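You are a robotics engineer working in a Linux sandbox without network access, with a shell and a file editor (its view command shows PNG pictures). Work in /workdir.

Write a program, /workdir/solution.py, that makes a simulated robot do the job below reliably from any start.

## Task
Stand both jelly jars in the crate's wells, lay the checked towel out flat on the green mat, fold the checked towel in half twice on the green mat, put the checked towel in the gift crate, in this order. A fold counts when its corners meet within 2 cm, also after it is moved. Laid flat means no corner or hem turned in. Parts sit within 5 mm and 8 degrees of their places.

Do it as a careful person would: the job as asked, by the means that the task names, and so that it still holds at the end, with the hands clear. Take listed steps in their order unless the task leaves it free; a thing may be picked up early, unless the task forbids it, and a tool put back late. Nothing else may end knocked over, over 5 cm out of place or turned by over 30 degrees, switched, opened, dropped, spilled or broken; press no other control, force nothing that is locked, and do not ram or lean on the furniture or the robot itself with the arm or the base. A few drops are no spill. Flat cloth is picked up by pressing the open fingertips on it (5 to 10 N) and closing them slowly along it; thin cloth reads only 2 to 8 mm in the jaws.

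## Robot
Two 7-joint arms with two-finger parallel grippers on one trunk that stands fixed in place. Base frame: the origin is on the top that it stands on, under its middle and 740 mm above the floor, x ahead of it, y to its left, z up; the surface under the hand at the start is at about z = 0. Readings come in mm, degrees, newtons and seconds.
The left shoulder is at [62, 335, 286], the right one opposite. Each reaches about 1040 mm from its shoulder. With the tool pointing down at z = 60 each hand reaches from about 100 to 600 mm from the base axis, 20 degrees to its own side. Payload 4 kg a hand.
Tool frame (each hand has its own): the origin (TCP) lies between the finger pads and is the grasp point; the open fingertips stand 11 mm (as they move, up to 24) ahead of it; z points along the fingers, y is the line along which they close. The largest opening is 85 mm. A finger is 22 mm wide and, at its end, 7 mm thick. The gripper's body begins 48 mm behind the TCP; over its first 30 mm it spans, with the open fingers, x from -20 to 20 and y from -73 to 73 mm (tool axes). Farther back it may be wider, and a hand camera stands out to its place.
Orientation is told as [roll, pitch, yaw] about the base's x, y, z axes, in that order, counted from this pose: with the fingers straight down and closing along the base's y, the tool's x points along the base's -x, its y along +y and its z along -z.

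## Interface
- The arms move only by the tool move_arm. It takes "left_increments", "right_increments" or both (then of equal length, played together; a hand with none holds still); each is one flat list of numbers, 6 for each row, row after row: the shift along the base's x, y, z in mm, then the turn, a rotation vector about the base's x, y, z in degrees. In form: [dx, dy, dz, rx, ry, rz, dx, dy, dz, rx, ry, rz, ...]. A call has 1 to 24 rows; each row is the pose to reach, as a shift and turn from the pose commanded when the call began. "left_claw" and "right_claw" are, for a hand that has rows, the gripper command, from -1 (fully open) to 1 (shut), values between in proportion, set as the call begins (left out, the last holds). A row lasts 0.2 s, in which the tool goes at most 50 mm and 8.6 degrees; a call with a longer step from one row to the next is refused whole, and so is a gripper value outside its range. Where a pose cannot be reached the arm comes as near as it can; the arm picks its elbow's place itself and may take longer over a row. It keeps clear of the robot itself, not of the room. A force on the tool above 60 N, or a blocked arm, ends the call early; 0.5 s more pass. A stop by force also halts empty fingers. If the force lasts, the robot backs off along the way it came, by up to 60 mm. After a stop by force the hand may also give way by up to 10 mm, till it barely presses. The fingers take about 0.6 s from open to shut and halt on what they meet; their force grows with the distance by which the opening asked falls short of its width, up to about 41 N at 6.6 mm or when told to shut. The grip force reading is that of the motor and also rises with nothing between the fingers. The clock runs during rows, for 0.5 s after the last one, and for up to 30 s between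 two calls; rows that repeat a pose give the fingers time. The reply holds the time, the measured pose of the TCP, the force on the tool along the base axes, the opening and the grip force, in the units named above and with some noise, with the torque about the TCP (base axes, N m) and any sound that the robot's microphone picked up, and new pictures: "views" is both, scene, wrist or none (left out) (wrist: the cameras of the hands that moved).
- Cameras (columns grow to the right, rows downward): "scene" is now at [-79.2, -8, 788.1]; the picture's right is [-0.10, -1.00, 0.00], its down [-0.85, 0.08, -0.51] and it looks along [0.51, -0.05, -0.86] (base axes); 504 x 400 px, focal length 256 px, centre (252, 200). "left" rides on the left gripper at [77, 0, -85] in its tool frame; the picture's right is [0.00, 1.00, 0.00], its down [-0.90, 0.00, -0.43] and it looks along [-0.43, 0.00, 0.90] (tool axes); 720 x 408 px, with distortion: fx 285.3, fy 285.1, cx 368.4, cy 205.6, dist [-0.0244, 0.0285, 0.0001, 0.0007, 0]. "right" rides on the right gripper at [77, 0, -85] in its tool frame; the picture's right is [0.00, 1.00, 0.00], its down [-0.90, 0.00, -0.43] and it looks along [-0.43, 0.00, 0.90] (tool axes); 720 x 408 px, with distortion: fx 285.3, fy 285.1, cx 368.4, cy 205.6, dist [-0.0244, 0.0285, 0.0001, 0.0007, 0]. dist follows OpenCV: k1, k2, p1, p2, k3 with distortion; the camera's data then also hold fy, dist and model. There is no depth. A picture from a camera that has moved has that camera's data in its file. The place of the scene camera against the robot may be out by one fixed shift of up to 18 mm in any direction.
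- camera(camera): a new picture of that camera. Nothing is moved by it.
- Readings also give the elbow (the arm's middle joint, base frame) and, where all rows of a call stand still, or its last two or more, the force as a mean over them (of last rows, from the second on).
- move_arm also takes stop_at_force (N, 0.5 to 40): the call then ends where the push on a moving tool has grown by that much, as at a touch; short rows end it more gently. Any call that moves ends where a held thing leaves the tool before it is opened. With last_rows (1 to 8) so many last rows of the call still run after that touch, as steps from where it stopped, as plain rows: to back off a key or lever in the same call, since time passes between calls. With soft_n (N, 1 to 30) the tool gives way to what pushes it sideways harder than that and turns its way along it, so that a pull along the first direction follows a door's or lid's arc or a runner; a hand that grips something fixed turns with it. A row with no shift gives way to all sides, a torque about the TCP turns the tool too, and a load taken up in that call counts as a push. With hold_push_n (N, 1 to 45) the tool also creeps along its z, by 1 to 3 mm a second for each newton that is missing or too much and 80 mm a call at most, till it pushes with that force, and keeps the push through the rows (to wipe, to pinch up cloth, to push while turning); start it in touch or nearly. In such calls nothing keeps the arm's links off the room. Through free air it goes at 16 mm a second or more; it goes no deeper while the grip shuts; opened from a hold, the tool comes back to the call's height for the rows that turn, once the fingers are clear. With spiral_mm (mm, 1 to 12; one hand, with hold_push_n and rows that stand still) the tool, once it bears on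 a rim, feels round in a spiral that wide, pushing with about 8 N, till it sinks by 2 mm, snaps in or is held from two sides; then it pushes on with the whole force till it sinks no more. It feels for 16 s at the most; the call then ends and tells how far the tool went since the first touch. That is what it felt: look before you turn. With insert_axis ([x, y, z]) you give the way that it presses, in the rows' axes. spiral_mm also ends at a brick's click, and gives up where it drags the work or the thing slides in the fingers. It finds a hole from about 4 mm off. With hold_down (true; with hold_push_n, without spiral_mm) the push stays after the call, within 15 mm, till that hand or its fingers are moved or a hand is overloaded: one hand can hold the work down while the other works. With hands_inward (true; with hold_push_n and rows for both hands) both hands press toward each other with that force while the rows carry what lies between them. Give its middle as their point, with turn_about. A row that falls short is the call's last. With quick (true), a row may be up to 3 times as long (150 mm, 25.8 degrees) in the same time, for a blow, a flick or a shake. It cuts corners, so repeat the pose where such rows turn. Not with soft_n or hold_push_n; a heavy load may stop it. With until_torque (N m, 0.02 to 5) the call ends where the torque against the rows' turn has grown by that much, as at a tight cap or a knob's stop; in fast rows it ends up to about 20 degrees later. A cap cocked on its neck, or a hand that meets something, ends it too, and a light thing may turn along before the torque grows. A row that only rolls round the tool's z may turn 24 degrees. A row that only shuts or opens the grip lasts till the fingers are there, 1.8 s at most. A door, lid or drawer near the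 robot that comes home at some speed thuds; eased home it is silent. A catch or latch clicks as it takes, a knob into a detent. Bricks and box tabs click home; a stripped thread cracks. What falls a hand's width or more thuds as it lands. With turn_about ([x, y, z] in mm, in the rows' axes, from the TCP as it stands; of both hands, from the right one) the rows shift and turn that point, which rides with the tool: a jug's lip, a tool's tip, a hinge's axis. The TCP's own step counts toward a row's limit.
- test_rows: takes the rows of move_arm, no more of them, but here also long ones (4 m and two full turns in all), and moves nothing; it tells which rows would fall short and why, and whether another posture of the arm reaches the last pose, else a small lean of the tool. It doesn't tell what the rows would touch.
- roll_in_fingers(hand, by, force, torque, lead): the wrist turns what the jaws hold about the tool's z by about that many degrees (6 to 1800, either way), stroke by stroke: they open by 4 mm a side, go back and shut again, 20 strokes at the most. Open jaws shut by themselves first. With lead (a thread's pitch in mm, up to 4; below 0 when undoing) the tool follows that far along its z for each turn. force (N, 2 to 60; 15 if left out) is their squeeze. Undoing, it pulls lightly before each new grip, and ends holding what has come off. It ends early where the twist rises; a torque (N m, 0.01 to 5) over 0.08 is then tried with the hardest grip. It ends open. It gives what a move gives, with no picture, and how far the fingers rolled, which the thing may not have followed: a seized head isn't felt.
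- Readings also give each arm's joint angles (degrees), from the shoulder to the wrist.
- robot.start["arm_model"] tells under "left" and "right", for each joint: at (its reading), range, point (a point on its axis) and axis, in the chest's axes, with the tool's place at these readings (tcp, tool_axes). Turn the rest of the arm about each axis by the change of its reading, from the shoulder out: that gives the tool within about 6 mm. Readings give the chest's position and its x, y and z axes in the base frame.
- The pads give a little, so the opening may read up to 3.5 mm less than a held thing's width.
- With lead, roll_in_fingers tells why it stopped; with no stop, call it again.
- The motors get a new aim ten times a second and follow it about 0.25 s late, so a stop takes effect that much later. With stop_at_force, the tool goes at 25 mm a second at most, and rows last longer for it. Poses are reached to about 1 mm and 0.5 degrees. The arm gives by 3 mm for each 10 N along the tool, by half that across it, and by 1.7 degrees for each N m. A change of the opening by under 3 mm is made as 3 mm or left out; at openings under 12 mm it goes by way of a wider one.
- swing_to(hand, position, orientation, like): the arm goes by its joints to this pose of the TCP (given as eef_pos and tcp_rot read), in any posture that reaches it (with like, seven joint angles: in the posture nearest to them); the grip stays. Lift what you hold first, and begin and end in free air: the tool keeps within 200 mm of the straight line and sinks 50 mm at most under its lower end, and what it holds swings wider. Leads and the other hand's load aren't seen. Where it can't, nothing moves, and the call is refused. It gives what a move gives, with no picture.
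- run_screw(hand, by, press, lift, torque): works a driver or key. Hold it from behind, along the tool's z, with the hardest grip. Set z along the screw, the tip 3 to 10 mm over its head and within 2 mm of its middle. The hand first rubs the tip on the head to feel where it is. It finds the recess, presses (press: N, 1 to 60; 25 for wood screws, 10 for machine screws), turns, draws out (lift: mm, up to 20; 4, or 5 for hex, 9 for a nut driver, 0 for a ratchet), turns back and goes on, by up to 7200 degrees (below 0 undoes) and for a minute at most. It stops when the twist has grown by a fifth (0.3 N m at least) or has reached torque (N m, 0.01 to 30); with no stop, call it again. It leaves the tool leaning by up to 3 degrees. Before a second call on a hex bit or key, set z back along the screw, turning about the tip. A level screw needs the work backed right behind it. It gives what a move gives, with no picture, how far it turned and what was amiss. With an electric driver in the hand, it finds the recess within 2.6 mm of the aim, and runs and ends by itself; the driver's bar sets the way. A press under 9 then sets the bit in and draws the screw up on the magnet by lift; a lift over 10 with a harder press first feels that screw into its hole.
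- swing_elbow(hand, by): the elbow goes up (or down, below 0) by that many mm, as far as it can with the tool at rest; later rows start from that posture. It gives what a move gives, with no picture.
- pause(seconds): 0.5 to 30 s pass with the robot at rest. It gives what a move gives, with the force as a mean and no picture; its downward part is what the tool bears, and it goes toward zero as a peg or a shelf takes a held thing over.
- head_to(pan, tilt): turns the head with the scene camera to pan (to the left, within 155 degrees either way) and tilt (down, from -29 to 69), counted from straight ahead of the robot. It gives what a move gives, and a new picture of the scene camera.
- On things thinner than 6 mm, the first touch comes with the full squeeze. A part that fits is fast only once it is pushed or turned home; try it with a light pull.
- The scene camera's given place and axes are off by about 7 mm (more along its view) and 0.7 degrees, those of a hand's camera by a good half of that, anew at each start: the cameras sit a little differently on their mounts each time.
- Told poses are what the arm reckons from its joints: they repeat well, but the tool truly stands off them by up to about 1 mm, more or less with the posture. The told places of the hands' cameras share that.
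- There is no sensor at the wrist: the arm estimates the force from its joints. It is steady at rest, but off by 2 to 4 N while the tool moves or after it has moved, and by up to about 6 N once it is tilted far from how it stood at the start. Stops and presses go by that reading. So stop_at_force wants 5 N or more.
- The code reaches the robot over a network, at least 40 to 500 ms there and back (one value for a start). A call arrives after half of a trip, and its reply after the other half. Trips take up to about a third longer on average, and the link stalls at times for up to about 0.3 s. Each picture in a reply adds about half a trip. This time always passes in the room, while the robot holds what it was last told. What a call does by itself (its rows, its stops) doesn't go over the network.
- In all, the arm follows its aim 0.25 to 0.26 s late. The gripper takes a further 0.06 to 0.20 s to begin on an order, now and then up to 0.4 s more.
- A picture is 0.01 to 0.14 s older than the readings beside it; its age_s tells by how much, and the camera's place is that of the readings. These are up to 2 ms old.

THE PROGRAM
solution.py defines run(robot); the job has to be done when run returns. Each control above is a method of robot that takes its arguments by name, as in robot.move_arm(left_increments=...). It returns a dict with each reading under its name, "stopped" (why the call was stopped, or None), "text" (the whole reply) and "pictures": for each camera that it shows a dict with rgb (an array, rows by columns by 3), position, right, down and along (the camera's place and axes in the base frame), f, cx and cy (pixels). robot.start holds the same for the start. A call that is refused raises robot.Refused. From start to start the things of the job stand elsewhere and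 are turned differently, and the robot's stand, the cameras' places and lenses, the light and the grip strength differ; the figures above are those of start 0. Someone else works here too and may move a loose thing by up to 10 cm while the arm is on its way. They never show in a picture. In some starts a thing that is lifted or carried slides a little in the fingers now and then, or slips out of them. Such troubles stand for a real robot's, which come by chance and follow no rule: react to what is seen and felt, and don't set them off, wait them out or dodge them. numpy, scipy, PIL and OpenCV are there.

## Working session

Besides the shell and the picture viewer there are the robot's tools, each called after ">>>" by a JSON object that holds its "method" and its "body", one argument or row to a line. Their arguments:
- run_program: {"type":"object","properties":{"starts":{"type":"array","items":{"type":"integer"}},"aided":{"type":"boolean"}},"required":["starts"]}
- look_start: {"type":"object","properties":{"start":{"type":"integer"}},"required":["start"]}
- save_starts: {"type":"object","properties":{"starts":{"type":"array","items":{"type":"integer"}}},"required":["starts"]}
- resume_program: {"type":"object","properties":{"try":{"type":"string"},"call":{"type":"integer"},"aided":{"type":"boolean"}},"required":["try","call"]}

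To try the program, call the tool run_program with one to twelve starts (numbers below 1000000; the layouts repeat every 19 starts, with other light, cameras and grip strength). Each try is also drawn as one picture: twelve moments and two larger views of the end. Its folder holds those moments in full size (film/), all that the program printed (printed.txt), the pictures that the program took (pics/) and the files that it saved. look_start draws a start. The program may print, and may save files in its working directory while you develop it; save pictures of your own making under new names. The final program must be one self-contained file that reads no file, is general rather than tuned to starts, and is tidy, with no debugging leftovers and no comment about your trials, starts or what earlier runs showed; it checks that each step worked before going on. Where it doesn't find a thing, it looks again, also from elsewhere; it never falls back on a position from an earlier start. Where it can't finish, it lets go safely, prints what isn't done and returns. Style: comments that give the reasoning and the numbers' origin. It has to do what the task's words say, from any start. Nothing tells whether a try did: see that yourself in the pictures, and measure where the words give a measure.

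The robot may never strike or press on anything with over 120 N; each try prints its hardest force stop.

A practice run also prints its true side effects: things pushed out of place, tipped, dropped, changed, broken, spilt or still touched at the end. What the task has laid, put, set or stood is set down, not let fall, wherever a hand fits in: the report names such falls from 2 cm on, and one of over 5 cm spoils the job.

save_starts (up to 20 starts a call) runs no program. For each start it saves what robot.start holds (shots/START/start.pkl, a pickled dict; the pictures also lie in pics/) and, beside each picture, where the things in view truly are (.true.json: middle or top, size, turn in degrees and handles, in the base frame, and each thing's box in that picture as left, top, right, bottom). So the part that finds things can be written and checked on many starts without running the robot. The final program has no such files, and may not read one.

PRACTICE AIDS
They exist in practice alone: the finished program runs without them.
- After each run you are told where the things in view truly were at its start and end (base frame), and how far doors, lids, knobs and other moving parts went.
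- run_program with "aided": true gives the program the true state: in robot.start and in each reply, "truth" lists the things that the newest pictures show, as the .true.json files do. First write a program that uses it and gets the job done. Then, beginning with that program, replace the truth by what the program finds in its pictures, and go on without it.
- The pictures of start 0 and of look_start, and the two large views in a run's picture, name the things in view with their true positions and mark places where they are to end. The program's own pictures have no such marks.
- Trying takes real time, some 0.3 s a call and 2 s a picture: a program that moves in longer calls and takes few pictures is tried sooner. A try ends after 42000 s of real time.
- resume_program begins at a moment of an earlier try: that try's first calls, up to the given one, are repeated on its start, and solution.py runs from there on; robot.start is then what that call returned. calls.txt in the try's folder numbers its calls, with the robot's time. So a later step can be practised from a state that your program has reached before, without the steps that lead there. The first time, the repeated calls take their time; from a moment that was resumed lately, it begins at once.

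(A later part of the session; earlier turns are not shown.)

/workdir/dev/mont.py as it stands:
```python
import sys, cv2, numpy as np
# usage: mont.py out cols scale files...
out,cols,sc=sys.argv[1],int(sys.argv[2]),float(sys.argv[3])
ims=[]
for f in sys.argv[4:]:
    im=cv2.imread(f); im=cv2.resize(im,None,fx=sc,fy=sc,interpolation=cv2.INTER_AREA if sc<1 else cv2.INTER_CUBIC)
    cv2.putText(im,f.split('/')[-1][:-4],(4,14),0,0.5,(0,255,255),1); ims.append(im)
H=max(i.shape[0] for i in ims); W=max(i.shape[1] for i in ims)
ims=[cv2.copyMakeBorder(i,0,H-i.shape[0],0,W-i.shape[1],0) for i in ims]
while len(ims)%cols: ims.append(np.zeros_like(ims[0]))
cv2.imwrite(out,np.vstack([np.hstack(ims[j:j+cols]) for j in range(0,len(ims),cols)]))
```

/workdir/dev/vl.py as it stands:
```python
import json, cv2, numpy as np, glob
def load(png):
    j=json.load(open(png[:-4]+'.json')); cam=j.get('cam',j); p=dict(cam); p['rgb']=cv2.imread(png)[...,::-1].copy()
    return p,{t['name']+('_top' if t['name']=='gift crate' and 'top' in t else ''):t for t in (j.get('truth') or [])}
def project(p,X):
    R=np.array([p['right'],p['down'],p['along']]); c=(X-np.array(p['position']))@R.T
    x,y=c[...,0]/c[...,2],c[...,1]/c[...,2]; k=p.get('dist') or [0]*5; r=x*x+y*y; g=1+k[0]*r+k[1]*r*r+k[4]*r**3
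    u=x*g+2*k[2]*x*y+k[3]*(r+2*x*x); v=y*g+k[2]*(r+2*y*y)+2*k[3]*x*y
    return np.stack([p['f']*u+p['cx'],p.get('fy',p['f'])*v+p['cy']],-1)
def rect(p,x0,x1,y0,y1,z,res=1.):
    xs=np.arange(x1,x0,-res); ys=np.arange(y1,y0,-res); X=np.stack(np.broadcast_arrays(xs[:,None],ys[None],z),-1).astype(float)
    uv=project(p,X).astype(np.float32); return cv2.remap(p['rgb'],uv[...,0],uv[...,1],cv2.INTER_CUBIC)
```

```bash
cd /workdir; cat src/65_fold.py; cat src/15_kinds.py
```

```text
# ---------------------------------------------------------------- folding and stowing

def carried(poses, middle, turn, z):
    """The hands' poses, moved to a new middle and turned as one rigid pair."""
    start, pivot = middle_of(poses), np.r_[0, 0, turn]
    return {hand: hand_pose(middle + placed(pivot, pose[:2] - start), z, pose[3] + turn, placed(pivot, pose[4:]))
            for hand, pose in poses.items()}


def middle_of(poses):
    return np.mean([pose[:2] for pose in poses.values()], 0)


def joined(*stations):
    """Paths through stations, each of which gives a pose or a path for each hand."""
    return {hand: [pose for station in stations for pose in np.reshape(station[hand], (-1, 6))]
            for hand in stations[0]}


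def level_pair(points, z, yaws):
    poses = {hand: level_pose(hand, point, z, yaws[hand]) for hand, point in points.items()}
    if any(pose is None for pose in poses.values()):
        raise Setback("the towel is out of reach")
    return poses


def laying_down(ends, way, drop):
    """Stations that lay cloth, hanging by `drop`, down along `way`. As it lands the hands go
    on almost level by 50 mm, which turns the ends of both layers back and leaves no tuck."""
    legs = ((drop + 50, drop + 8), (drop + 27, drop - 22), (drop - 15, drop - 47), (22, 20), (0, 0))
    return [{hand: shifted(pose, -back * way, pose[2] + up) for hand, pose in ends.items()} for back, up in legs]


def jaw_pose(xy, z, yaw, lean, opening):
    """The pose of a hand, leaning along the line in which it closes, that has its lower
    fingertip at this place. The fingers swing on links, so they shorten as they open."""
    cos, sin = heading(np.linalg.norm(lean))
    shorter = 12 * (opening / OPEN) ** 2.6
    return hand_pose(xy - (shorter * sin + opening / 2 * cos) * unit(lean),
                     z - shorter * cos + opening / 2 * sin, yaw, lean)


def scoop_pose(xy, z, inward, opening):
    """The right hand, leaning out over the table's edge, with its lower fingertip at this place."""
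    return jaw_pose(xy, z, bearing(inward) - 270, -SCOOP_LEAN * inward, opening)


def scooping(rim, along):
    return [scoop_pose(rim - out * along, z, along, SCOOP_OPENING) for out, z in SCOOP]


class Folder:
    """Folds the flat towel to a strip, then to a square, and lays that in the crate."""

    def __init__(self, cloth, towel):
        self.cloth, self.bench, self.arms = cloth, cloth.bench, cloth.arms
        self.towel = towel
        self.strip = np.array([STRIP[0] - 15, self.bench.edge - OVERHANG + TOWEL_LONG / 2])
        self.first_stripes = [towel.first_stripes(corner) for corner in range(4)]
        self.covered = []

    def check_reach(self, poses, *stations):
        if not self.arms.can_follow(joined(self.arms.over(poses), *stations)):
            raise Setback("the arms cannot follow the fold")

    def follow(self, stations, step):
        self.arms.move(joined(*stations), step=step, views=DEV_VIEWS)
        if not self.cloth.holds(stations[0]):
            raise Setback("the towel slipped from the fingers")

    def release(self, way):
        """Open, with room on the side to which the held cloth falls back, and rise."""
        arms = self.arms
        arms.move({hand: [shifted(arms.pose(hand), 8 * way)] for hand in HANDS}, dict.fromkeys(HANDS, 36), rest=1)
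        arms.move({hand: [shifted(arms.pose(hand), z=TRAVEL)] for hand in HANDS}, step=25, views=DEV_VIEWS)

    def look_on_mat(self, middle, size, z):
        frame = middle + (size / 2 + 28) * [(-1, -1), (-1, 1), (1, -1), (1, 1)]
        return self.bench.look_at_towel(placed(self.bench.mat, frame), z)

    def check_strip(self):
        """The outline shows the outermost of the corners that meet, and the checks show the one on top."""
        size = STRIP_SIZE - (0, OVERHANG)
        strip = self.towel = self.look_on_mat(self.strip, size, 6.0)
        note("towel", strip)
        self.covered = [strip.quad()[FAR_LEFT], strip.top_corner(FAR_LEFT, self.first_stripes[FAR_LEFT])]
        note("apart", dist(*self.covered))
        if max(self.cloth.misfit(strip, size)) > 13 or dist(*self.covered) > 11:
            raise Setback("the first fold is not even")

    def even_out(self, look, size, corner, floor, close, short=0, covered=()):
        """Look at the square, and stroke its top layer till that one's corner is `close` to
        the others: the outermost, and any that were seen before they were `covered`."""
        lower = None
        for height in (*STROKE_HEIGHTS, None):
            square = self.towel = look()
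            note("towel", square)
            if square.area == 0 or max(self.cloth.misfit(square, size)) > 24:
                raise Setback("the square is out of shape")
            outer, ways = square.corner_frame(corner)
            # What the top layer lacks goes half into the square's length.
            short = max(short, 2 * (np.ptp(square.line @ ways[0]) - SQUARE_SIZE[1]))
            top = square.top_corner(corner, self.first_stripes[NEAR_RIGHT], short)
            # A stroke may draw the second layer out too, but the lowest ones stay as first seen.
            lower = lower or [outer + (2, 2) @ ways, *covered]
            off = np.mean(lower, 0) - top
            note("top", top, "outer", outer, "short", short, "off", off)
            if height is None or np.linalg.norm(off) < close:
                break
            self.stroke(top + (30, 45) @ ways, floor + height, off, -ways[0])
            short = (top - outer) @ ways[0] / 2
        corners = np.array([top, outer, *lower])
        note("apart", dist(corners[:, None], corners).max())
        if dist(corners[:, None], corners).max() > V["square"]:
            raise Setback("the square's corners do not meet")

    def stroke(self, spot, z, by, outward):
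        """Shut fingertips that only just bear on the square draw its top layer alone along."""
        arms = self.arms
        pose = level_pair({"right": spot}, z, {"right": wrapped(bearing(outward) + 90, -130)})["right"]
        pose = touching(pose, z - MAT.height)
        arms.move(arms.over({"right": shifted(pose, z=40), "left": self.bench.aside()}), {"right": 0})
        arms.move({"right": [pose]}, step=12, rest=1)
        arms.move({"right": [shifted(pose, by)]}, step=6, views=DEV_VIEWS)
        arms.move({"right": [shifted(pose, by, 60)]}, step=25)

    def fold_lengthwise(self):
        """Lifted by the middles of its short hems, the towel hangs with its halves
        face to face, and it is laid down so with the crease towards the robot."""
        arms, mat, towel = self.arms, self.bench.mat, self.towel
        self.feel_edge()
        near_right, far_right, far_left, near_left = towel.quad()
        points = {"left": towel.halfway(far_left, near_left, 25), "right": towel.halfway(near_right, far_right, 25)}
        points = {hand: point + V["aside1"] * heading(mat[2]) for hand, point in points.items()}
        across = bearing(points["left"] - points["right"])
        poses = level_pair(points, 0, {"left": across, "right": across - 360})
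        half = dist(*points.values()) / 2
        drop, back = TOWEL_SHORT / 2 - 25, -heading(mat[2])
        ends, drawn = (level_pair({hand: placed(mat, middle + (19 - TOWEL_SHORT / 4, SIDE[hand] * half)) for hand in HANDS},
                                  14, {"left": mat[2] + 90, "right": mat[2] - 270}) for middle in (STRIP, self.strip))
        start, *down = laying_down(ends, back, drop)
        up = [{hand: shifted(pose, z=start[hand][2]) for hand, pose in poses.items()}, start]
        self.check_reach(poses, *up, *down, drawn)
        arms.move(arms.over({hand: shifted(pose, z=60) for hand, pose in poses.items()}), dict.fromkeys(HANDS, 51))
        arms.move({hand: [touching(pose, 6)] for hand, pose in poses.items()}, step=35)
        arms.press(HANDS, PRESS + 1)
        arms.move(dict.fromkeys(HANDS, []), dict.fromkeys(HANDS, 0), rest=4, hold_push_n=PRESS + 1)
        self.follow([{hand: shifted(arms.pose(hand), z=28) for hand in HANDS}], 15)
        self.follow(up, 30)
        self.follow(down, 24)
        arms.move(dict.fromkeys(HANDS, []), rest=3)
        self.follow([drawn], 10)
        self.release(back)
        self.check_strip()

    def feel_edge(self):
        """Touch the table's side with the fingertip that is later to rise close by it."""
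        arms, bench = self.arms, self.bench
        inward = heading(bench.mat[2] + 90)
        rim = placed(bench.mat, (self.strip[0], bench.edge))
        above, outside, touch, inside = (scoop_pose(rim - out * inward, z, inward, SCOOP_OPENING)
                                         for out, z in ((25, 20), (10, -7), (0, -7), (-12, -7)))
        arms.move(arms.over({"right": above}), {"right": SCOOP_OPENING})
        arms.move({"right": [outside]}, step=15)
        if arms.move({"right": [inside]}, step=2, stop_at_force=6):
            raise Setback("the table's edge is not where it was seen")
        arms.move({"right": []}, rest=1)
        note("felt edge", bench.edge, (arms.pose("right") - touch)[:2] @ inward)
        bench.edge += (arms.pose("right") - touch)[:2] @ inward
        arms.move({"right": [outside, above]})
        self.strip[1] = bench.edge - OVERHANG + TOWEL_LONG / 2

    def rim_beyond(self, point, along):
        """Where a line across the mat meets the table's edge."""
        mat = self.bench.mat
        return crossing((point, along), (placed(mat, (0, self.bench.edge)), heading(mat[2])))

    def scoop(self, rim, along):
        """Bring one finger up under the cloth that stands out over the table's edge, and shut the other on it."""
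        arms = self.arms
        way = scooping(rim, along)
        arms.move(arms.over({"right": way[0]}), {"right": SCOOP_OPENING})
        arms.move({"right": way[1:3]}, step=12, rest=1, views=DEV_VIEWS)
        arms.move({"right": way[3:]}, step=6, rest=1, views=DEV_VIEWS)
        out, z = SCOOP[-1]
        # The fingers act sooner than the arm, so only small steps keep the lower one in its place.
        for opening in np.linspace(SCOOP_OPENING, 0, 6)[1:]:
            arms.move({"right": [scoop_pose(rim - out * along, z, along, opening)]}, {"right": opening},
                      rest=1 + 2 * (opening == 0), views=DEV_VIEWS if opening == 0 else None)
        note("scooped", arms.width("right"))

    def overhang(self, rim, along):
        """The drooping end of the strip does not show its length, but the checks on the table do."""
        back = left_of(along)
        _, depths = self.towel.stripes(rim - 56 * back, np.array([along, back]))
        return (self.first_stripes[NEAR_RIGHT][0] - depths[0] - 8) % PERIOD + 8

    def fold_across(self):
        """The right hand takes the overhanging end by its faces and turns that half over like a page."""
        arms = self.arms
        near_right, far_right, far_left, near_left = self.towel.quad()
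        end = (far_left + near_left) / 2
        along = unit(end - (near_right + far_right) / 2)
        rim = self.rim_beyond(end, along)
        overhang = self.overhang(rim, along)
        note("overhang", overhang, TOWEL_LONG - dist(rim, end), "rim", rim, "end", end)
        scoop = scooping(rim, along)
        start, bite = rim - SCOOP[-1][0] * along, overhang - SCOOP[-1][0]
        end = end - (bite + V["end by"]) * along - V["end out"] * left_of(along)
        middle, half, yaw = (start + end) / 2, (end - start) / 2, scoop[0][3]
        page = [hand_pose(middle + part * half, 15 + up * np.linalg.norm(half), yaw, lean * along)
                for part, up, lean in PAGE_TURN]
        arms.move(arms.over({"left": self.bench.aside()}))
        self.check_reach({"right": scoop[0]}, {"right": scoop + page})
        self.scoop(rim, along)
        self.follow([{"right": page[:4]}], 25)
        self.follow([{"right": page[4:]}], 20)
        last = page[-1]
        arms.move({"right": [jaw_pose(last[:2], last[2], yaw, last[4:], 24)]}, {"right": 24}, rest=2)
        away = jaw_pose(last[:2] + (bite + 12) * along, last[2], yaw, last[4:], 24)
        arms.move({"right": [away]}, step=10, views=DEV_VIEWS)
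        arms.move({"right": [shifted(away, z=TRAVEL)]})
        self.even_out(lambda: self.look_on_mat(self.strip + (0, TOWEL_LONG / 4), SQUARE_SIZE, 10.0),
                      SQUARE_SIZE, FAR_LEFT, MAT.height, 10, covered=self.covered)

    def nip(self, pose, inward):
        """Shut the fingers round the square's last crease. A pinch from above takes the top layer
        alone; a finger that comes along the mat from outside pushes up all four. The inner
        finger stays where it is, and the hand tilts to keep the outer one lower by the cloth's 4 mm."""
        arms = self.arms

        def astride(opening, z):
            tilt = min(np.degrees(4 / (opening + 7)), 8)
            return hand_pose(pose[:2] - opening / 2 * inward, z, pose[3], pose[4:] - tilt * inward)

        wide = NIP + 6
        arms.move(arms.over({"right": astride(wide, 70)}), {"right": wide})
        arms.move({"right": [touching(astride(wide, 0), 8)]}, step=35)
        arms.press(["right"], PRESS - 1)
        for opening, rest in ((wide / 2, 1), (0, 3)):
            arms.move({"right": [astride(opening, arms.pose("right")[2])]}, {"right": opening},
                      rest=rest, hold_push_n=PRESS - 1, views=DEV_VIEWS if opening == 0 else None)
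        note("nipped", arms.width("right"))

    def draw_to_edge(self):
        """Draw the square by its last crease until that stands out over the table's edge.
        The nip lets the lower layers lag by up to 30 mm, so the left camera watches their end."""
        bench, arms, square = self.bench, self.arms, self.towel
        near, far, *hem = square.quad()
        inward, along = left_of(unit(far - near)), heading(bench.mat[2] + 90)
        apex = square.inside_edge((near + far) / 2, inward, 0)
        length = dist(apex, square.inside_edge(np.mean(hem, 0), -inward, 0))
        rim = self.rim_beyond(apex, along)
        pose = level_pair({"right": apex + NIP * inward}, 0, {"right": bearing(inward) - 270})["right"]
        end = hand_pose(rim + (NIP - SQUARE_OVERHANG) * along, 12, bearing(along) - 270)
        wanted = rim + (length - SQUARE_OVERHANG) * along
        self.check_reach({"right": pose}, {"right": [end]})
        self.nip(pose, inward)
        self.follow([{"right": [shifted(arms.pose("right"), z=12), end]}], 16)
        arms.move(arms.over({"left": camera_pose(wanted + 80 * along, 300, bearing(along), 35)}),
                  {"left": OPEN}, rest=1, views="wrist")
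        seen = bench.towel_in(bench.view("left"), wanted, 8.0)
        if seen.area == 0:
            raise Setback("the square has not come along")
        lag = (seen.inside_edge(wanted, -along, 0) - wanted) @ along
        note("lag", lag, "length", length)
        end = shifted(end, -lag * along)
        self.follow([{"right": [end]}], 10)
        arms.move({"right": [shifted(end, -14 * along)]}, {"right": 36}, rest=2, views=DEV_VIEWS)
        arms.move(arms.over({"left": bench.parked("left"), "right": shifted(arms.pose("right"), z=TRAVEL)}))
        size = SQUARE_SIZE - (0, SQUARE_OVERHANG)
        middle = local_to(bench.mat, wanted - SQUARE_SIZE[1] / 2 * along)
        self.even_out(lambda: self.look_on_mat(middle, SQUARE_SIZE, 10.0), size, FAR_LEFT, MAT.height, 6, lag + 8)

    def stow(self):
        """The square is lifted by its last crease, in which all layers lie nested, and laid along the bay."""
        bench, arms = self.bench, self.arms
        along = heading(bench.mat[2] + 90)
        rim = self.rim_beyond(self.towel.quad()[[NEAR_RIGHT, FAR_RIGHT]].mean(0), along)
        bench.look_at_crate()
        bench.park()
        arms.move(arms.over({"left": bench.aside()}))
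        ahead = heading(bench.crate[2])
        scoop = scooping(rim, along)
        up = [hand_pose(rim + on * along, z, scoop[0][3], lean * along) for on, z, lean in PEEL]
        down = [hand_pose(placed(bench.crate, (x, 0)), z, bench.crate[2] - 90, lean * ahead) for x, z, lean in INTO_BAY]
        self.check_reach({"right": scoop[0]}, {"right": scoop + up + down})
        self.scoop(rim, along)
        self.follow([{"right": up}], 20)
        self.follow([{"right": down[:3]}], 22)
        self.follow([{"right": down[3:7]}], 16)
        self.follow([{"right": down[7:]}], 12)
        arms.move({"right": [shifted(arms.pose("right"), 8 * ahead)]}, {"right": 30}, rest=2)
        arms.move({"right": [shifted(arms.pose("right"), z=TRAVEL)]}, step=25, views=DEV_VIEWS)
        self.even_out(bench.look_in_bay, SQUARE_SIZE[::-1] - (8, 2), NEAR_LEFT, CRATE_FLOOR, 8)


STRIP_SIZE = np.array([TOWEL_SHORT / 2 - 3, TOWEL_LONG + 3])
SQUARE_SIZE = np.array([TOWEL_SHORT / 2, TOWEL_LONG / 2 + 3])
SQUARE_OVERHANG = 31.0
STROKE_HEIGHTS = (5.9, 5.3, 4.7)
STRIP = np.array([110.0, -37])
NIP = 29.0
OVERHANG = 26.0
SCOOP_OPENING, SCOOP_LEAN = 66.0, 52.0
SCOOP = ((46, 10), (40, -26), (2.5, -36), (2.5, 4))
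PAGE_TURN = ((-0.93, 0.24, -42), (-0.58, 0.63, -24), (0, 0.78, 0), (0.45, 0.68, 16), (0.72, 0.5, 26),
             (0.92, 0.24, 34), (0.98, 0.09, 38), (1, 0, 38))
PEEL = ((4, 40, -42), (50, 125, -20), (130, 195, 0), (160, 280, 0))
INTO_BAY = ((-150, 280, 20), (-205, 255, 25), (-205, 214, 25), (-130, 200, 28), (-75, 165, 30), (-40, 115, 30),
            (-12, 70, 30), (30, 50, 30), (41, 22, 15))
MAT = Box((390.0, 540.0), 2.0, (-0.6, 1, -0.4), 0.1)
CRATE = Box((347.0, 208.0), 40.0, (1, 0, -1), 0.3)
```

```bash
cd /workdir; cat src/20_towel.py; cat dev/hook.py; cat dev/tly.py; cat dev/ds.py
```

```text
# ---------------------------------------------------------------- the towel

class Towel:
    """The towel's outline in one view, and which stretches of it are hems."""

    STEP = 2.0  # spacing of the outline's points

    def __init__(self, view, centre, z, keep_out=()):
        plan = self.plan = Plan(view, np.subtract(centre, (400, 420)), np.add(centre, (400, 420)),
                                z, 1.25)
        self.dye = blur(log_ratio(plan.rgb, 0, 2), 0.8)
        self.mask = self.segment(keep_out)
        self.area = self.mask.sum() * plan.step ** 2
        if self.area > 0:
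            self.trace()

    def segment(self, keep_out):
        """The dark checks show as dots of dye that nothing else on the table has.
        All three shades are equally bright in the red channel, so the region is
        grown from the dots up to the strongest edge in that channel."""
        plan, px = self.plan, 1 / self.plan.step
        free = plan.seen.copy()
        for pose, size in keep_out:
            free &= ~plan.inside(pose, size)
        yellow = blur(log_ratio(plan.rgb, 1, 2), 2 * px)
        dots = cv2.morphologyEx(yellow, cv2.MORPH_TOPHAT, disc(15 * px)) > 0.25
        dots &= free & (log_ratio(plan.rgb, 0, 1) > 0.2) & (plan.rgb[..., 0] > 60)
        dots = cv2.morphologyEx(dots.astype(np.uint8), cv2.MORPH_OPEN, disc(2 * px))
        groups, count = ndimage.label(ndimage.distance_transform_edt(1 - dots) < 24 * px)
        if dots.sum() < 600 * px * px:
            return np.zeros_like(free)
        sizes = [ndimage.label(dots * (groups == k + 1))[1] for k in range(count)]
        dots = dots * (groups == np.argmax(sizes) + 1)
        away = ndimage.distance_transform_edt(1 - dots) * plan.step
        red = blur(plan.rgb[..., 0], 1)
        bright = red / (blur(red * dots, 20 * px) / (blur(dots, 20 * px) + 1e-6) + 1)
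        # Overexposed orange turns yellow-green, but the mat is far darker.
        green = (blur(share(plan.rgb, MAT.mix), 1) > MAT.contrast) & (bright < 0.75)
        grey = (away > 35) & (away < 80) & free & ~green
        cast = np.percentile(self.dye[grey], 30) if grey.sum() > 500 else 0.0
        warm = (self.dye > cast + 0.3) & (bright > 0.7) & (away < 28) & ~green & free
        cool = (self.dye < cast + 0.08) & (bright < 0.9)
        seeds = np.zeros(free.shape, np.int32)
        seeds[cv2.erode((green | cool | (bright < 0.4)).astype(np.uint8), disc(1)) > 0] = 1
        seeds[away > 34] = 1
        seeds[cv2.erode(warm.astype(np.uint8), disc(2)) > 0] = 2
        # What is out of sight seeds neither side, and its black border lets nothing through.
        relief = np.repeat((red * free).astype(np.uint8)[..., None], 3, -1)
        grown = (cv2.watershed(relief, seeds * free) == 2) & free
        grown = cv2.morphologyEx(grown.astype(np.uint8), cv2.MORPH_CLOSE, disc(3))
        parts, count = ndimage.label(cv2.morphologyEx(grown, cv2.MORPH_OPEN, disc(2)))
        if count == 0:
            return np.zeros_like(free)
        return ndimage.binary_fill_holes(parts == np.bincount(parts.ravel())[1:].argmax() + 1)

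    def trace(self):
        plan = self.plan
        contour = max(cv2.findContours(self.mask.astype(np.uint8), cv2.RETR_EXTERNAL,
                                       cv2.CHAIN_APPROX_NONE)[0], key=len)
        if cv2.contourArea(contour, True) < 0:
            contour = contour[::-1]
        line = ndimage.gaussian_filter1d(plan.low + contour[:, 0] * plan.step, 1.5, 0, mode="wrap")
        along = np.r_[0, np.cumsum(dist(line, np.roll(line, -1, 0)))]
        even = np.arange(0, along[-1], self.STEP)
        line = np.stack([np.interp(even, along[:-1], c, period=along[-1]) for c in line.T], -1)
        self.tangent = unit(np.roll(line, -6, 0) - np.roll(line, 6, 0))
        inward = left_of(self.tangent)
        # The mask ends one pixel short of the edge.
        self.line = line - plan.step * inward
        self.cut = plan.read(plan.seen, self.line - 5 * inward) < 0.5

        # Beside a hem the stripes run parallel to the outline, and a dyed stripe
        # begins right at the hem or half a period in. Folds cut the checks anywhere.
        depth = np.arange(3, 3 + PERIOD, 1.5)
        strip = np.minimum(plan.read(self.dye, self.line[:, None] + depth[:, None] * inward[:, None]), 1.6)
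        strip -= strip.mean(1, keepdims=True)
        span = int(PERIOD / self.STEP)
        wave = ndimage.uniform_filter1d(strip @ np.exp(-2j * np.pi * depth / PERIOD), span, mode="wrap")
        power = ndimage.uniform_filter1d((strip ** 2).sum(1), span, mode="wrap")
        wave *= np.exp(2j * np.pi * HEM_PHASE / PERIOD) / np.sqrt(power * len(depth) / 2 + 1e-6)
        self.wave = wave
        self.hem = np.where(self.cut, 0, wave.real - 0.5 * np.sign(wave.real) * np.minimum(
            np.abs(wave.imag), 2 * np.abs(wave.real)))

    def stretch(self, index, start, end):
        """Indices of the outline from `start` to `end` mm past a point (before it if negative)."""
        steps = np.arange(abs(start), abs(end), self.STEP) / self.STEP
        return (index + np.sign(end) * steps).astype(int) % len(self.line)

    def tips(self):
        """The places where the outline turns outward sharply."""
        line = self.line
        back, on = unit(np.roll(line, 12, 0) - line), unit(np.roll(line, -12, 0) - line)
        turn = np.degrees(np.arctan2((left_of(-back) * on).sum(1), (-back * on).sum(1)))
        peaks = (turn > 35) & (turn == ndimage.maximum_filter1d(turn, 35, mode="wrap"))
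        found = [self.tip_at(i) for i in np.flatnonzero(peaks) if not self.cut[i]]
        found.sort(key=lambda tip: -tip.quality)
        return [tip for i, tip in enumerate(found)
                if all(dist(tip.point, better.point) > 30 for better in found[:i])]

    def tip_at(self, index):
        """A tip is a corner of the towel where two hems meet at a right angle. The
        hems are also tried further out, past a curled or turned-in end."""
        point = self.line[index]
        near = self.plan.xy[self.mask]
        tip = Tip(point, unit(near[dist(near, point) < 55].mean(0) - point))
        for start, end, worth in ((10, 64, 1.0), (35, 95, 0.8), (60, 120, 0.6)):
            sides = [self.stretch(index, sign * start, sign * end) for sign in (1, -1)]
            lines = [fit_line(self.line[side]) for side in sides]
            hems = np.array([direction for _, direction in lines])
            hemlike = min(abs(self.hem[side[7:]].mean()) for side in sides)
            if hemlike < 0.55 or left_of(hems[0]) @ hems[1] < np.cos(np.radians(20)):
                continue
            corner = crossing(*lines)
            gap = dist(self.line, corner).min()
            quality = worth * np.clip((40 - gap) / 34, 0, 1)
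            if quality > tip.quality:
                tip = Tip(corner, unit(hems.sum(0)), hems, quality, gap)
        return tip

    def hem_ends(self):
        """Points 16 mm short of where a hem leaves the outline; gaps of 20 mm are bridged."""
        found = []
        for sign in (1, -1):
            hem = ndimage.maximum_filter1d(sign * self.hem > 0.55, 11, mode="wrap")
            hem = ndimage.minimum_filter1d(hem, 11 + 16, mode="wrap")
            found += [Tip(self.line[i], left_of(self.tangent[i]))
                      for i in np.flatnonzero(hem != np.roll(hem, 1))]
        return found

    def hem_between(self, a, b):
        """How much of the straight way from a to b has a hem beside it."""
        along = unit(b - a)
        local = (self.line - a) @ np.array([along, left_of(along)]).T
        beside = (local[:, 0] > 0) & (local[:, 0] < dist(a, b)) & (np.abs(local[:, 1]) < 35)
        beside &= np.abs(self.tangent @ along) > 0.9
        return abs(self.hem[beside & (np.abs(self.hem) > 0.55)].sum()) * self.STEP

    def beside(self, a, b, band):
        """Which points of the outline run along the straight way from a to b."""
        local = local_to(np.r_[a, bearing(b - a)], self.line)
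        return (np.abs(local[:, 1]) < band) & (self.tangent @ unit(b - a) > 0.8)

    def quad(self):
        """The corners of an outline with four sides, in the order near right, far right,
        far left, near left. A side may be bowed, so in the end only its parts near a corner count."""
        corners = cv2.boxPoints(cv2.minAreaRect(self.line.astype(np.float32))).astype(float)
        middle = corners.mean(0)
        corners = np.array(sorted(corners, key=lambda c: bearing(c - middle)))
        for band, reach in ((25, np.inf), (25, 130), (8, 110)):
            fitted = []
            for k, corner in enumerate(corners):
                lines = []
                for a, b in ((corners[k - 1], corner), (corner, corners[k - 3])):
                    side = self.beside(a, b, band) & (dist(self.line, corner) < reach)
                    lines.append(fit_line(self.line[side]) if side.sum() > 10 else (a, unit(b - a)))
                fitted.append(crossing(*lines))
            corners = np.array(fitted)
        return corners

    def hemmed(self):
        """The least share that any of the four sides has of one and the same hem; a side
        that is turned in cuts the checks elsewhere. The corners blur the last 30 mm."""
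        corners, shares = self.quad(), []
        for a, b in zip(corners, np.roll(corners, -1, 0)):
            local = local_to(np.r_[a, bearing(b - a)], self.line)
            hem = self.hem[(np.abs(local - (dist(a, b) / 2, 0)) < (dist(a, b) / 2 - 30, 40)).all(1)]
            shares.append(max((hem > 0.3).sum(), (hem < -0.3).sum()) / max(len(hem), 1))
        return min(shares)

    def halfway(self, a, b, inset):
        """The point `inset` inside the side from corner a to corner b that halves the cloth.
        The checks are centred on the towel, so it is on the nearest edge of a stripe,
        even where a ruffled end makes the outline's middle a few mm out."""
        along = unit(b - a)
        point = (a + b) / 2 + 25 * left_of(along)
        run, band = np.arange(-PERIOD, PERIOD, 1.0), np.arange(-9, 9, 2.0)
        strip = self.plan.read(self.dye, point + run[:, None, None] * along + band[:, None] * left_of(along))
        strip = np.minimum(strip, 1.6).mean(1)
        dyed = np.angle((strip - strip.mean()) @ np.exp(2j * np.pi * run / PERIOD)) * PERIOD / (2 * np.pi)
        return self.inside_edge(point + (dyed % (PERIOD / 2) - PERIOD / 4) * along, left_of(along), inset)

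    def inside_edge(self, point, inward, inset):
        """The point, moved along `inward` to lie `inset` inside the outline a finger's width around."""
        local = local_to(np.r_[point, bearing(inward)], self.line)
        edge = (np.abs(local[:, 1]) < 14) & (np.abs(local[:, 0]) < 60)
        if not edge.any():
            raise Setback("the towel's edge is not straight")
        return point + (np.percentile(local[edge, 0], 25) + inset) * inward

    def corner_frame(self, number):
        """A corner of the quad, and the ways from it along the long and the short side."""
        corners = self.quad()
        sides = corners[[number - 1, number - 3]] - corners[number]
        return corners[number], unit(sides[np.argsort(-dist(sides, 0))])

    def stripes(self, corner, ways):
        """The two sets of stripes near a corner: the direction across each, and how
        far from the corner the middle of a dyed stripe lies, give or take whole periods."""
        offsets = self.plan.xy - corner
        weight = np.maximum(1 - (dist(offsets, 56 * ways.sum(0)) / 48) ** 2, 0)
        near = weight > 0
        dye = np.minimum(self.dye[near], 1.6)
        dye = weight[near] * (dye - np.average(dye, weights=weight[near]))
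        normals, depths = [], []
        for way in ways:
            trials = heading(bearing(way) + np.arange(-12, 12.1, 0.5)).T
            waves = dye @ np.exp(2j * np.pi / PERIOD * offsets[near] @ trials.T)
            best = np.abs(waves).argmax()
            normals.append(trials[best])
            depths.append(np.angle(waves[best]) * PERIOD / (2 * np.pi))
        return np.array(normals), np.array(depths)

    def first_stripes(self, number):
        """Which of the two possible depths the first dyed stripes have at a corner of the flat towel."""
        _, depths = self.stripes(*self.corner_frame(number))
        return STRIPE_DEPTHS + PERIOD / 2 * np.round((depths - STRIPE_DEPTHS) / (PERIOD / 2))

    def top_corner(self, number, first_stripes, short=0):
        """Where the top layer's own corner lies. Against the layers below its edge hardly
        shows, but its checks tell, up to whole periods. So it is sought from 8 mm outside
        the outline to 28 mm inside, or further in if it is expected to fall `short` lengthwise."""
        corner, ways = self.corner_frame(number)
        corner = corner + max(short - 10, 0) * ways[0]
        normals, depths = self.stripes(corner, ways)
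        return corner + np.linalg.solve(normals, (depths - first_stripes + 8) % PERIOD - 8)


class TowelInBay(Towel):
    """The towel in the crate, whose wood can have the very colour of the half-dyed checks."""

    def segment(self, bay):
        """The white and the dark checks form a chessboard that reaches every edge, so its hull
        is the outline. They are the palest and the darkest quarter of the cloth in the bay's middle."""
        plan = self.plan
        middle = plan.inside(bay, (3 * PERIOD, 3 * PERIOD))
        white, half, dark = np.percentile(self.dye[middle], (12, 50, 88))
        red = blur(plan.rgb[..., 0], 1)
        if dark - half < 0.6:
            return np.zeros_like(middle)
        checks = np.zeros_like(middle)
        for shade, least in ((self.dye < 0.4 * white + 0.6 * half, 0.8), (self.dye > 0.3 * half + 0.7 * dark, 0.94)):
            checks |= shade & (red > least * np.median(red[shade & middle]))
        checks &= plan.seen & plan.inside(bay, BAY_SIZE + 8)
        checks = cv2.morphologyEx(checks.astype(np.uint8), cv2.MORPH_OPEN, disc(1))
        parts, count = ndimage.label(cv2.dilate(checks, disc(4)))
        if count == 0:
            return np.zeros_like(middle)
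        checks *= parts == np.bincount(parts.ravel())[1:].argmax() + 1
        return cv2.fillConvexPoly(np.zeros_like(checks), cv2.convexHull(cv2.findNonZero(checks)), 1) > 0


class Tip:
    """A point of the outline; `quality` runs from 0 for a mere fold to 1 for a
    corner of the towel that lies flat, and `gap` is how much of a corner is missing."""

    def __init__(self, point, inward, hems=(), quality=0.0, gap=0.0):
        self.point, self.inward, self.hems, self.quality, self.gap = point, inward, hems, quality, gap

    def hem_towards(self, other):
        """The hem that runs from this corner to another point, if one does."""
        along = unit(other.point - self.point)
        return next((hem for hem in self.hems if hem @ along > np.cos(np.radians(20))), None)


def fit_line(points):
    """A point on the line through the points and its direction, from first to last."""
    fit = cv2.fitLine(points.astype(np.float32), cv2.DIST_L1, 0, 0.01, 0.01).ravel().astype(float)
    return fit[2:], fit[:2] * (1 if fit[:2] @ (points[-1] - points[0]) >= 0 else -1)


def crossing(first, second):
    (a, u), (b, v) = first, second
    return a + u * ((b - a) @ left_of(v)) / (u @ left_of(v) + 1e-9)


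def ranked_pairs(towel):
    """Pairs of places to hold the towel up by, the most promising first.

    Held by two corners of a hem it hangs flat. Held by one corner and a point
    on one of its hems, that corner's other hem hangs straight and offers two
    corners next time. Held by any two far points, it trails a corner. A hem
    that is not in sight all the way may have a flap on it, which stays draped over it."""
    pairs = []
    for a, b in itertools.combinations(towel.tips() + towel.hem_ends(), 2):
        span = dist(a.point, b.point)
        if span < 190:
            continue
        ends = [p.quality * (p.hem_towards(q) is not None) for p, q in ((a, b), (b, a))]
        if span > TOWEL_LONG + 25:
            ends = [0, 0]
        long = span > TOWEL_SHORT + 35
        uncovered = min(towel.hem_between(a.point, b.point) / (0.85 * span - 25), 1) ** 2
        worth = max(ends) * (800 if long else 400) + min(ends) * (400 if span > TOWEL_SHORT - 35 else 100)
        score = span * (0.8 + 0.6 * uncovered) + worth * (0.3 + 0.7 * uncovered)
        pairs.append((score, a, b))
    return sorted(pairs, key=lambda pair: -pair[0])



# ================================================================ development only
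import builtins, json, time, traceback
np.set_printoptions(precision=1, suppress=True, linewidth=250)
_LOG = open("log.txt", "w")
_S = {"n": 0, "truth": {}, "sum": [], "t": 0, "k": 0, "t0": time.time(), "cap": 1e9}
def _log(*a): builtins.print(*a, file=_LOG, flush=True)
def print(*a):
    _log("PRINT", *a); _S["sum"].append(" ".join(map(str, a))[:110])
def _truth_line():
    t = _S["truth"].get("checked towel")
    if not t: return ""
    c = np.array(t["own_corners"], float); d = dist(c[:, None], c)
    return f"open {t['lies_open']} top {t['top_z']} own {c.astype(int).tolist()} d03 {d[0,3]:.0f} d12 {d[1,2]:.0f} d01 {d[0,1]:.0f} d23 {d[2,3]:.0f} dmax {d.max():.0f}"
def note(*a):
    if a[0] == "towel":
        t = a[1]; tr = _S["truth"].get("checked towel", {}); _S["k"] += 1
        im = draw(t, tr.get("own_corners", []))
        cv2.putText(im, f"{_S['n']} a{t.area/436/297:.2f} {tr.get('lies_open','')}", (100, 130), 0, .6, (0, 255, 255), 2)
        cv2.imwrite(f"t{_S['k']:02d}_{_S['n']:03d}.png", im)
        _log("TOWEL", _S["n"], f"area {t.area/436/297:.2f}", _truth_line())
        c = np.array(tr.get("own_corners", np.zeros((4, 3))), float); d = dist(c[:, None], c)
        _S["sum"].append(f"{t.area/436/297:.2f}" + (f"[{d.max():.0f}]" if d[0, 3] + d[1, 2] < 150 and tr and _S["k"] > 1 else ""))
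    else: _log("NOTE", *a)
class _Proxy:
    def __init__(s, robot):
        s.r, s.start, s.Refused = robot, robot.start, robot.Refused; s.arms = Arms(s); s.keep(robot.start)
    def keep(s, st):
        for t in st.get("truth") or []: _S["truth"][t["name"]] = t
    def __getattr__(s, name):
        def call(**k):
            import sys
            f = sys._getframe(1); names = []
            while f and len(names) < 4:
                names.append(f.f_code.co_name); f = f.f_back
            tag = ".".join([n for n in names if n not in ("move", "can_follow", "call", "run", "_run", "follow")][:2][::-1])
            if time.time() - _S["t0"] > _S["cap"]: raise KeyError("wall cap")
            st = getattr(s.r, name)(**k); _S["n"] += 1
            if name == "test_rows":
                _log(_S["n"], "test", st["text"][:260]); return st
            s.keep(st)
            if "time" in st: s.arms.reading = st; _S["t"] = st["time"]
            opts = {a: (round(float(b), 2) if isinstance(b, float) else b) for a, b in k.items() if "increments" not in a and a != "views"}
            _log(_S["n"], tag, "t", _S["t"], opts or "", "STOP " + st["stopped"][:60] if st.get("stopped") else "",
                 *[f"{h[0]}:{s.arms.pose(h)} F{st[h+'_contact_force']} w{st[h+'_grip_width']} {np.round(st[h+'_torque'][:2], 2).tolist() if 'hold_push_n' in k else ''} q{np.array(st[h+'_joint angles'])[[0,1,2,4,6]].astype(int)}" for h in HANDS if h + "_increments" in k])
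            for c, p in (st.get("pictures") or {}).items():
                cv2.imwrite(f"p{_S['n']:03d}_{tag.split('.')[-1]}_{c}.png", np.asarray(p["rgb"])[..., ::-1])
                json.dump({"cam": {a: np.array(b).tolist() for a, b in p.items() if a != "rgb"}, "truth": st.get("truth")},
                          open(f"p{_S['n']:03d}_{tag.split('.')[-1]}_{c}.json", "w"))
            if st.get("pictures") and st.get("truth") and "look" not in tag and "try_move" not in tag and "pick" not in tag: _log("      ", _truth_line())
            return st
        return call
STARTS={(569,264):0,(537,324):1,(558,366):2,(414,348):3,(558,291):4,(276,435):5,(602,305):6,(473,343):7,(602,107):8,(477,364):9,(503,331):10,(503,233):11,(502,411):12,(398,402):13,(352,363):14,(379,381):15,(236,285):16,(469,362):16,(262,369):17,(502,362):18}
def which(robot):
    for t in robot.start.get('truth') or []:
        if 'jar' in t['name'] and tuple(int(v) for v in t['centre'][:2]) in STARTS: return STARTS[tuple(int(v) for v in t['centre'][:2])]
_run = run
def run(robot):
    t0 = time.time()
    try:
        setup(which(robot))
        _run(_Proxy(robot))
    except Exception:
        _log(traceback.format_exc()); _S["sum"].append(traceback.format_exc().strip().split("\n")[-1][:150])
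    builtins.print(" | ".join(_S["sum"]), f"| sim {_S['t']:.0f}s wall {time.time()-t0:.0f}s")
def resumed(mat, crate, left, right):
    def survey(self):
        self.boxes.update({MAT: np.array(mat), CRATE: np.array(crate)})
        self.mounts.update(left=np.array(left), right=np.array(right))
    Bench.survey = survey
    Jars.stand_both = lambda self: None
import sys; sys.path.insert(0,'dev')
from ds import *
n=0
for pat in sys.argv[1:]:
  for f in sorted(glob.glob(f'runs/{pat}/p*_left.png')):
    p,T=picture(f); J=[t for t in T if 'jar' in t['name']]; ly=[t for t in J if t['tilt']>60]
    if not ly and 'all' not in os.environ: continue
    v=M.View(p,'left',mount_of(f.split('/')[1],'left')); M.DEBUG.clear()
    found=M.find_fallen(v); out=[]
    for pose,(size,r) in zip(found,M.DEBUG):
        t=min(J,key=lambda t:M.dist(t['centre'][:2],pose[:2])) if J else None
        if t is None or M.dist(t['centre'][:2],pose[:2])>60: out.append(f"FALSE {pose} {np.array(size)}"); continue
        if t['tilt']<60: out.append(f"standing d{M.dist(t['centre'][:2],pose[:2]):.0f}"); continue
        out.append(f"{M.local_to(pose,t['centre'][:2])} dir {pose[2]%360:.0f} (yaw {t['yaw']}) size {np.array(size)} rises {(r*100).round()} nadir {M.dist(v.place[:2],pose[:2]):.0f}")
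    if ly or out: print(f[5:-9],out)
import sys,glob,json,cv2,re,numpy as np,types,os
np.set_printoptions(precision=1,suppress=True,linewidth=200)
M=types.ModuleType('m'); exec(''.join(open(f).read() for f in sorted(glob.glob('/workdir/src/[012]*.py'))),M.__dict__)
def mount_of(run,cam='right'):
    L=open(f'/workdir/runs/{run}/log.txt').read()
    m=re.search(r"'%s': array\(\[(.*?)\]"%cam,L); return np.array(eval('['+m[1]+']')) if m else np.array([-0.9,-0.2,5,-0.3,-0.1,-0.2])
def picture(f):
    J=json.load(open(f[:-4]+'.json')); p=J['cam']; p['rgb']=cv2.imread(f)[...,::-1]; return p,J['truth']
def load(run,call,z,cam='right'):
    fs=[f for f in sorted(glob.glob(f'/workdir/runs/{run}/p*_{cam}.png')) if int(f.split('/')[-1][1:4])<=call]; f=fs[-1]
    p,T=picture(f); v=M.View(p,cam,mount_of(run,cam))
    t=[t for t in T if 'towel' in t['name']][0]
    cr=[c for c in T if c['name']=='gift crate']; keep=[(np.r_[cr[-1]['centre'][:2],0.],M.CRATE.size+24)] if cr and 'centre' in cr[-1] and cam=='right' else []
    return M.Towel(v,t['centre'][:2],z,keep),np.array(t['own_corners'],float),t
def looks(pattern,lo,hi):
    for run in sorted(glob.glob('/workdir/runs/'+pattern)):
        run=run.split('/')[-1]
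        if not os.path.exists(f'/workdir/runs/{run}/log.txt'): continue
        for call,a in re.findall(r'TOWEL (\d+) area (\S+)',open(f'/workdir/runs/{run}/log.txt').read()):
            if lo<=float(a)<=hi: yield run,int(call),float(a)
```

```bash
cd /workdir; ls runs/097_start5 | head -50; grep -n "pick\|PRINT\|STOCK" runs/097_start5/log.txt | cut -c1-220 | head -40; ls dev | tr '\n' ' '; nproc
```

```text
calls.txt
film
film.png
log.txt
p003_try_move_left.json
p003_try_move_left.png
p003_try_move_right.json
p003_try_move_right.png
p005_try_move_left.json
p005_try_move_left.png
p005_try_move_right.json
p005_try_move_right.png
p006_try_move_left.json
p006_try_move_left.png
p006_try_move_right.json
p006_try_move_right.png
p007_try_move_left.json
p007_try_move_left.png
p007_try_move_right.json
p007_try_move_right.png
p008_pick_left.json
p008_pick_left.png
p009_pick_left.json
p009_pick_left.png
p019_try_move_left.json
p019_try_move_left.png
p019_try_move_right.json
p019_try_move_right.png
p020_try_move_left.json
p020_try_move_left.png
p020_try_move_right.json
p020_try_move_right.png
p021_pick_left.json
p021_pick_left.png
p022_pick_left.json
p022_pick_left.png
pics
printed.txt
solution.py
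9:8 pick t 38.2 {'left_claw': -1.0}  l:[404.3 373.3 159.5 185.9   0.2   0.1] F[-0.3, 1.3, 0.7] w85.2  q[-14  15  -8   2  -1]
10:9 pick t 39.7 {'left_claw': -1.0}  l:[405.5 373.   85.9 186.4  -0.    0.1] F[-0.3, 0.1, 0.0] w85.2  q[-12  23  -6   4  -3]
11:10 pick.grasp t 40.8   l:[406.7 373.1  84.2 186.4  -0.    0.1] F[-0.2, 0.6, 0.3] w85.2  q[-12  23  -6   4  -3]
12:11 pick.grasp t 43.2 {'stop_at_force': 12}  l:[404.8 373.1  40.6 186.4  -0.    0.1] F[0.2, 1.4, 0.6] w85.2  q[-11  29  -5   5  -4]
22:21 pick t 69.2 {'left_claw': -1.0}  l:[274.  434.5 159.2 205.    4.7   2.5] F[-0.6, -1.1, 0.3] w85.2  q[-9  5 18 -2  4]
23:22 pick t 71.3 {'left_claw': -1.0}  l:[275.2 434.7 260.2 205.1   4.6   2. ] F[-0.2, -0.1, -1.1] w85.2  q[-7 -4 16  1  0]
29:    jars.pick(loose[0], [])
31:  File "solution.py", line 1084, in pick
b1.py b2.py b3.py b4.py brief.sh build.sh cl.py draw.py ds.py e1.py e2.py e3.py e4.py folds.py hook.py j1.py kin.py last.sh lays.py lg.py lock m4.py mock.py mock2.py mont.py old_towel.py ov.py ov2.py res.sh s5.py s6.py s7.py s8.py s9.py s_tmp.py seq.py short.sh show.sh slides.py src_031 src_037 src_045 src_065 src_085 src_087 src_096 src_old stows.py taut.py tbay.py tbay2.py tbay3.py tcal.py tcal2.py tcorner.py tedge.py tflat.py tflat2.py tlid.py tly.py tly0.py tm.py tq.py trank.py tseat.py tseg.py tsq.py tstripe.py ttow.py var.py vl.py w0.py w1.py w10.py w2.py w3.py w4.py w5.py w6lib.py w7.py w8.py w9.py w9lib.py x10.py x11.py x12.py x13.py x8.py x9.py xlib.py y1.py y1b.py y2.py y3.py ylib.py z1.py z2.py zoom.py 2
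```

```bash
cd /workdir; cat dev/tlid.py; python3 dev/mont.py /tmp/m.png 2 1 runs/097_start5/p02[012]_*left.png runs/097_start5/p019*left.png
```

```text
import sys,time,json,glob; sys.path.insert(0,'/workdir/dev')
exec(''.join(open(f).read() for f in sorted(glob.glob('/workdir/src/[01]*.py'))))
from vl import load
ims=[]
for k in (1,2,6,8,14,16):
    T=json.load(open(f'/workdir/shots/{k}/pics/000_scene.true.json'))['things']
    J=np.array([t['centre'][:2] for t in T if 'jar' in t['name']]); row=[]
    for f in sorted(glob.glob(f'/workdir/runs/004_start{k}/pics/0*_left.png')):
        v=View(load(f)[0],'left')
        for j in J:
            p=Plan(v,j-45,j+45,82,0.5)
            if p.seen[90,90] and len(row)<5 and v.place[2]>170:
                im=p.rgb[...,::-1].astype(np.uint8).copy(); cv2.putText(im,f[-12:-9]+f' {v.place[2]:.0f}',(2,12),0,.4,(0,255,255))
                s=cv2.applyColorMap(np.clip(share(p.rgb,(.5,.5,-1))*255,0,255).astype(np.uint8),cv2.COLORMAP_TURBO); row.append(np.hstack([im,s]))
    row+=[row[0]*0]*(5-len(row)); ims.append(np.hstack(row))
cv2.imwrite('/workdir/view/a.png',np.vstack(ims))
```

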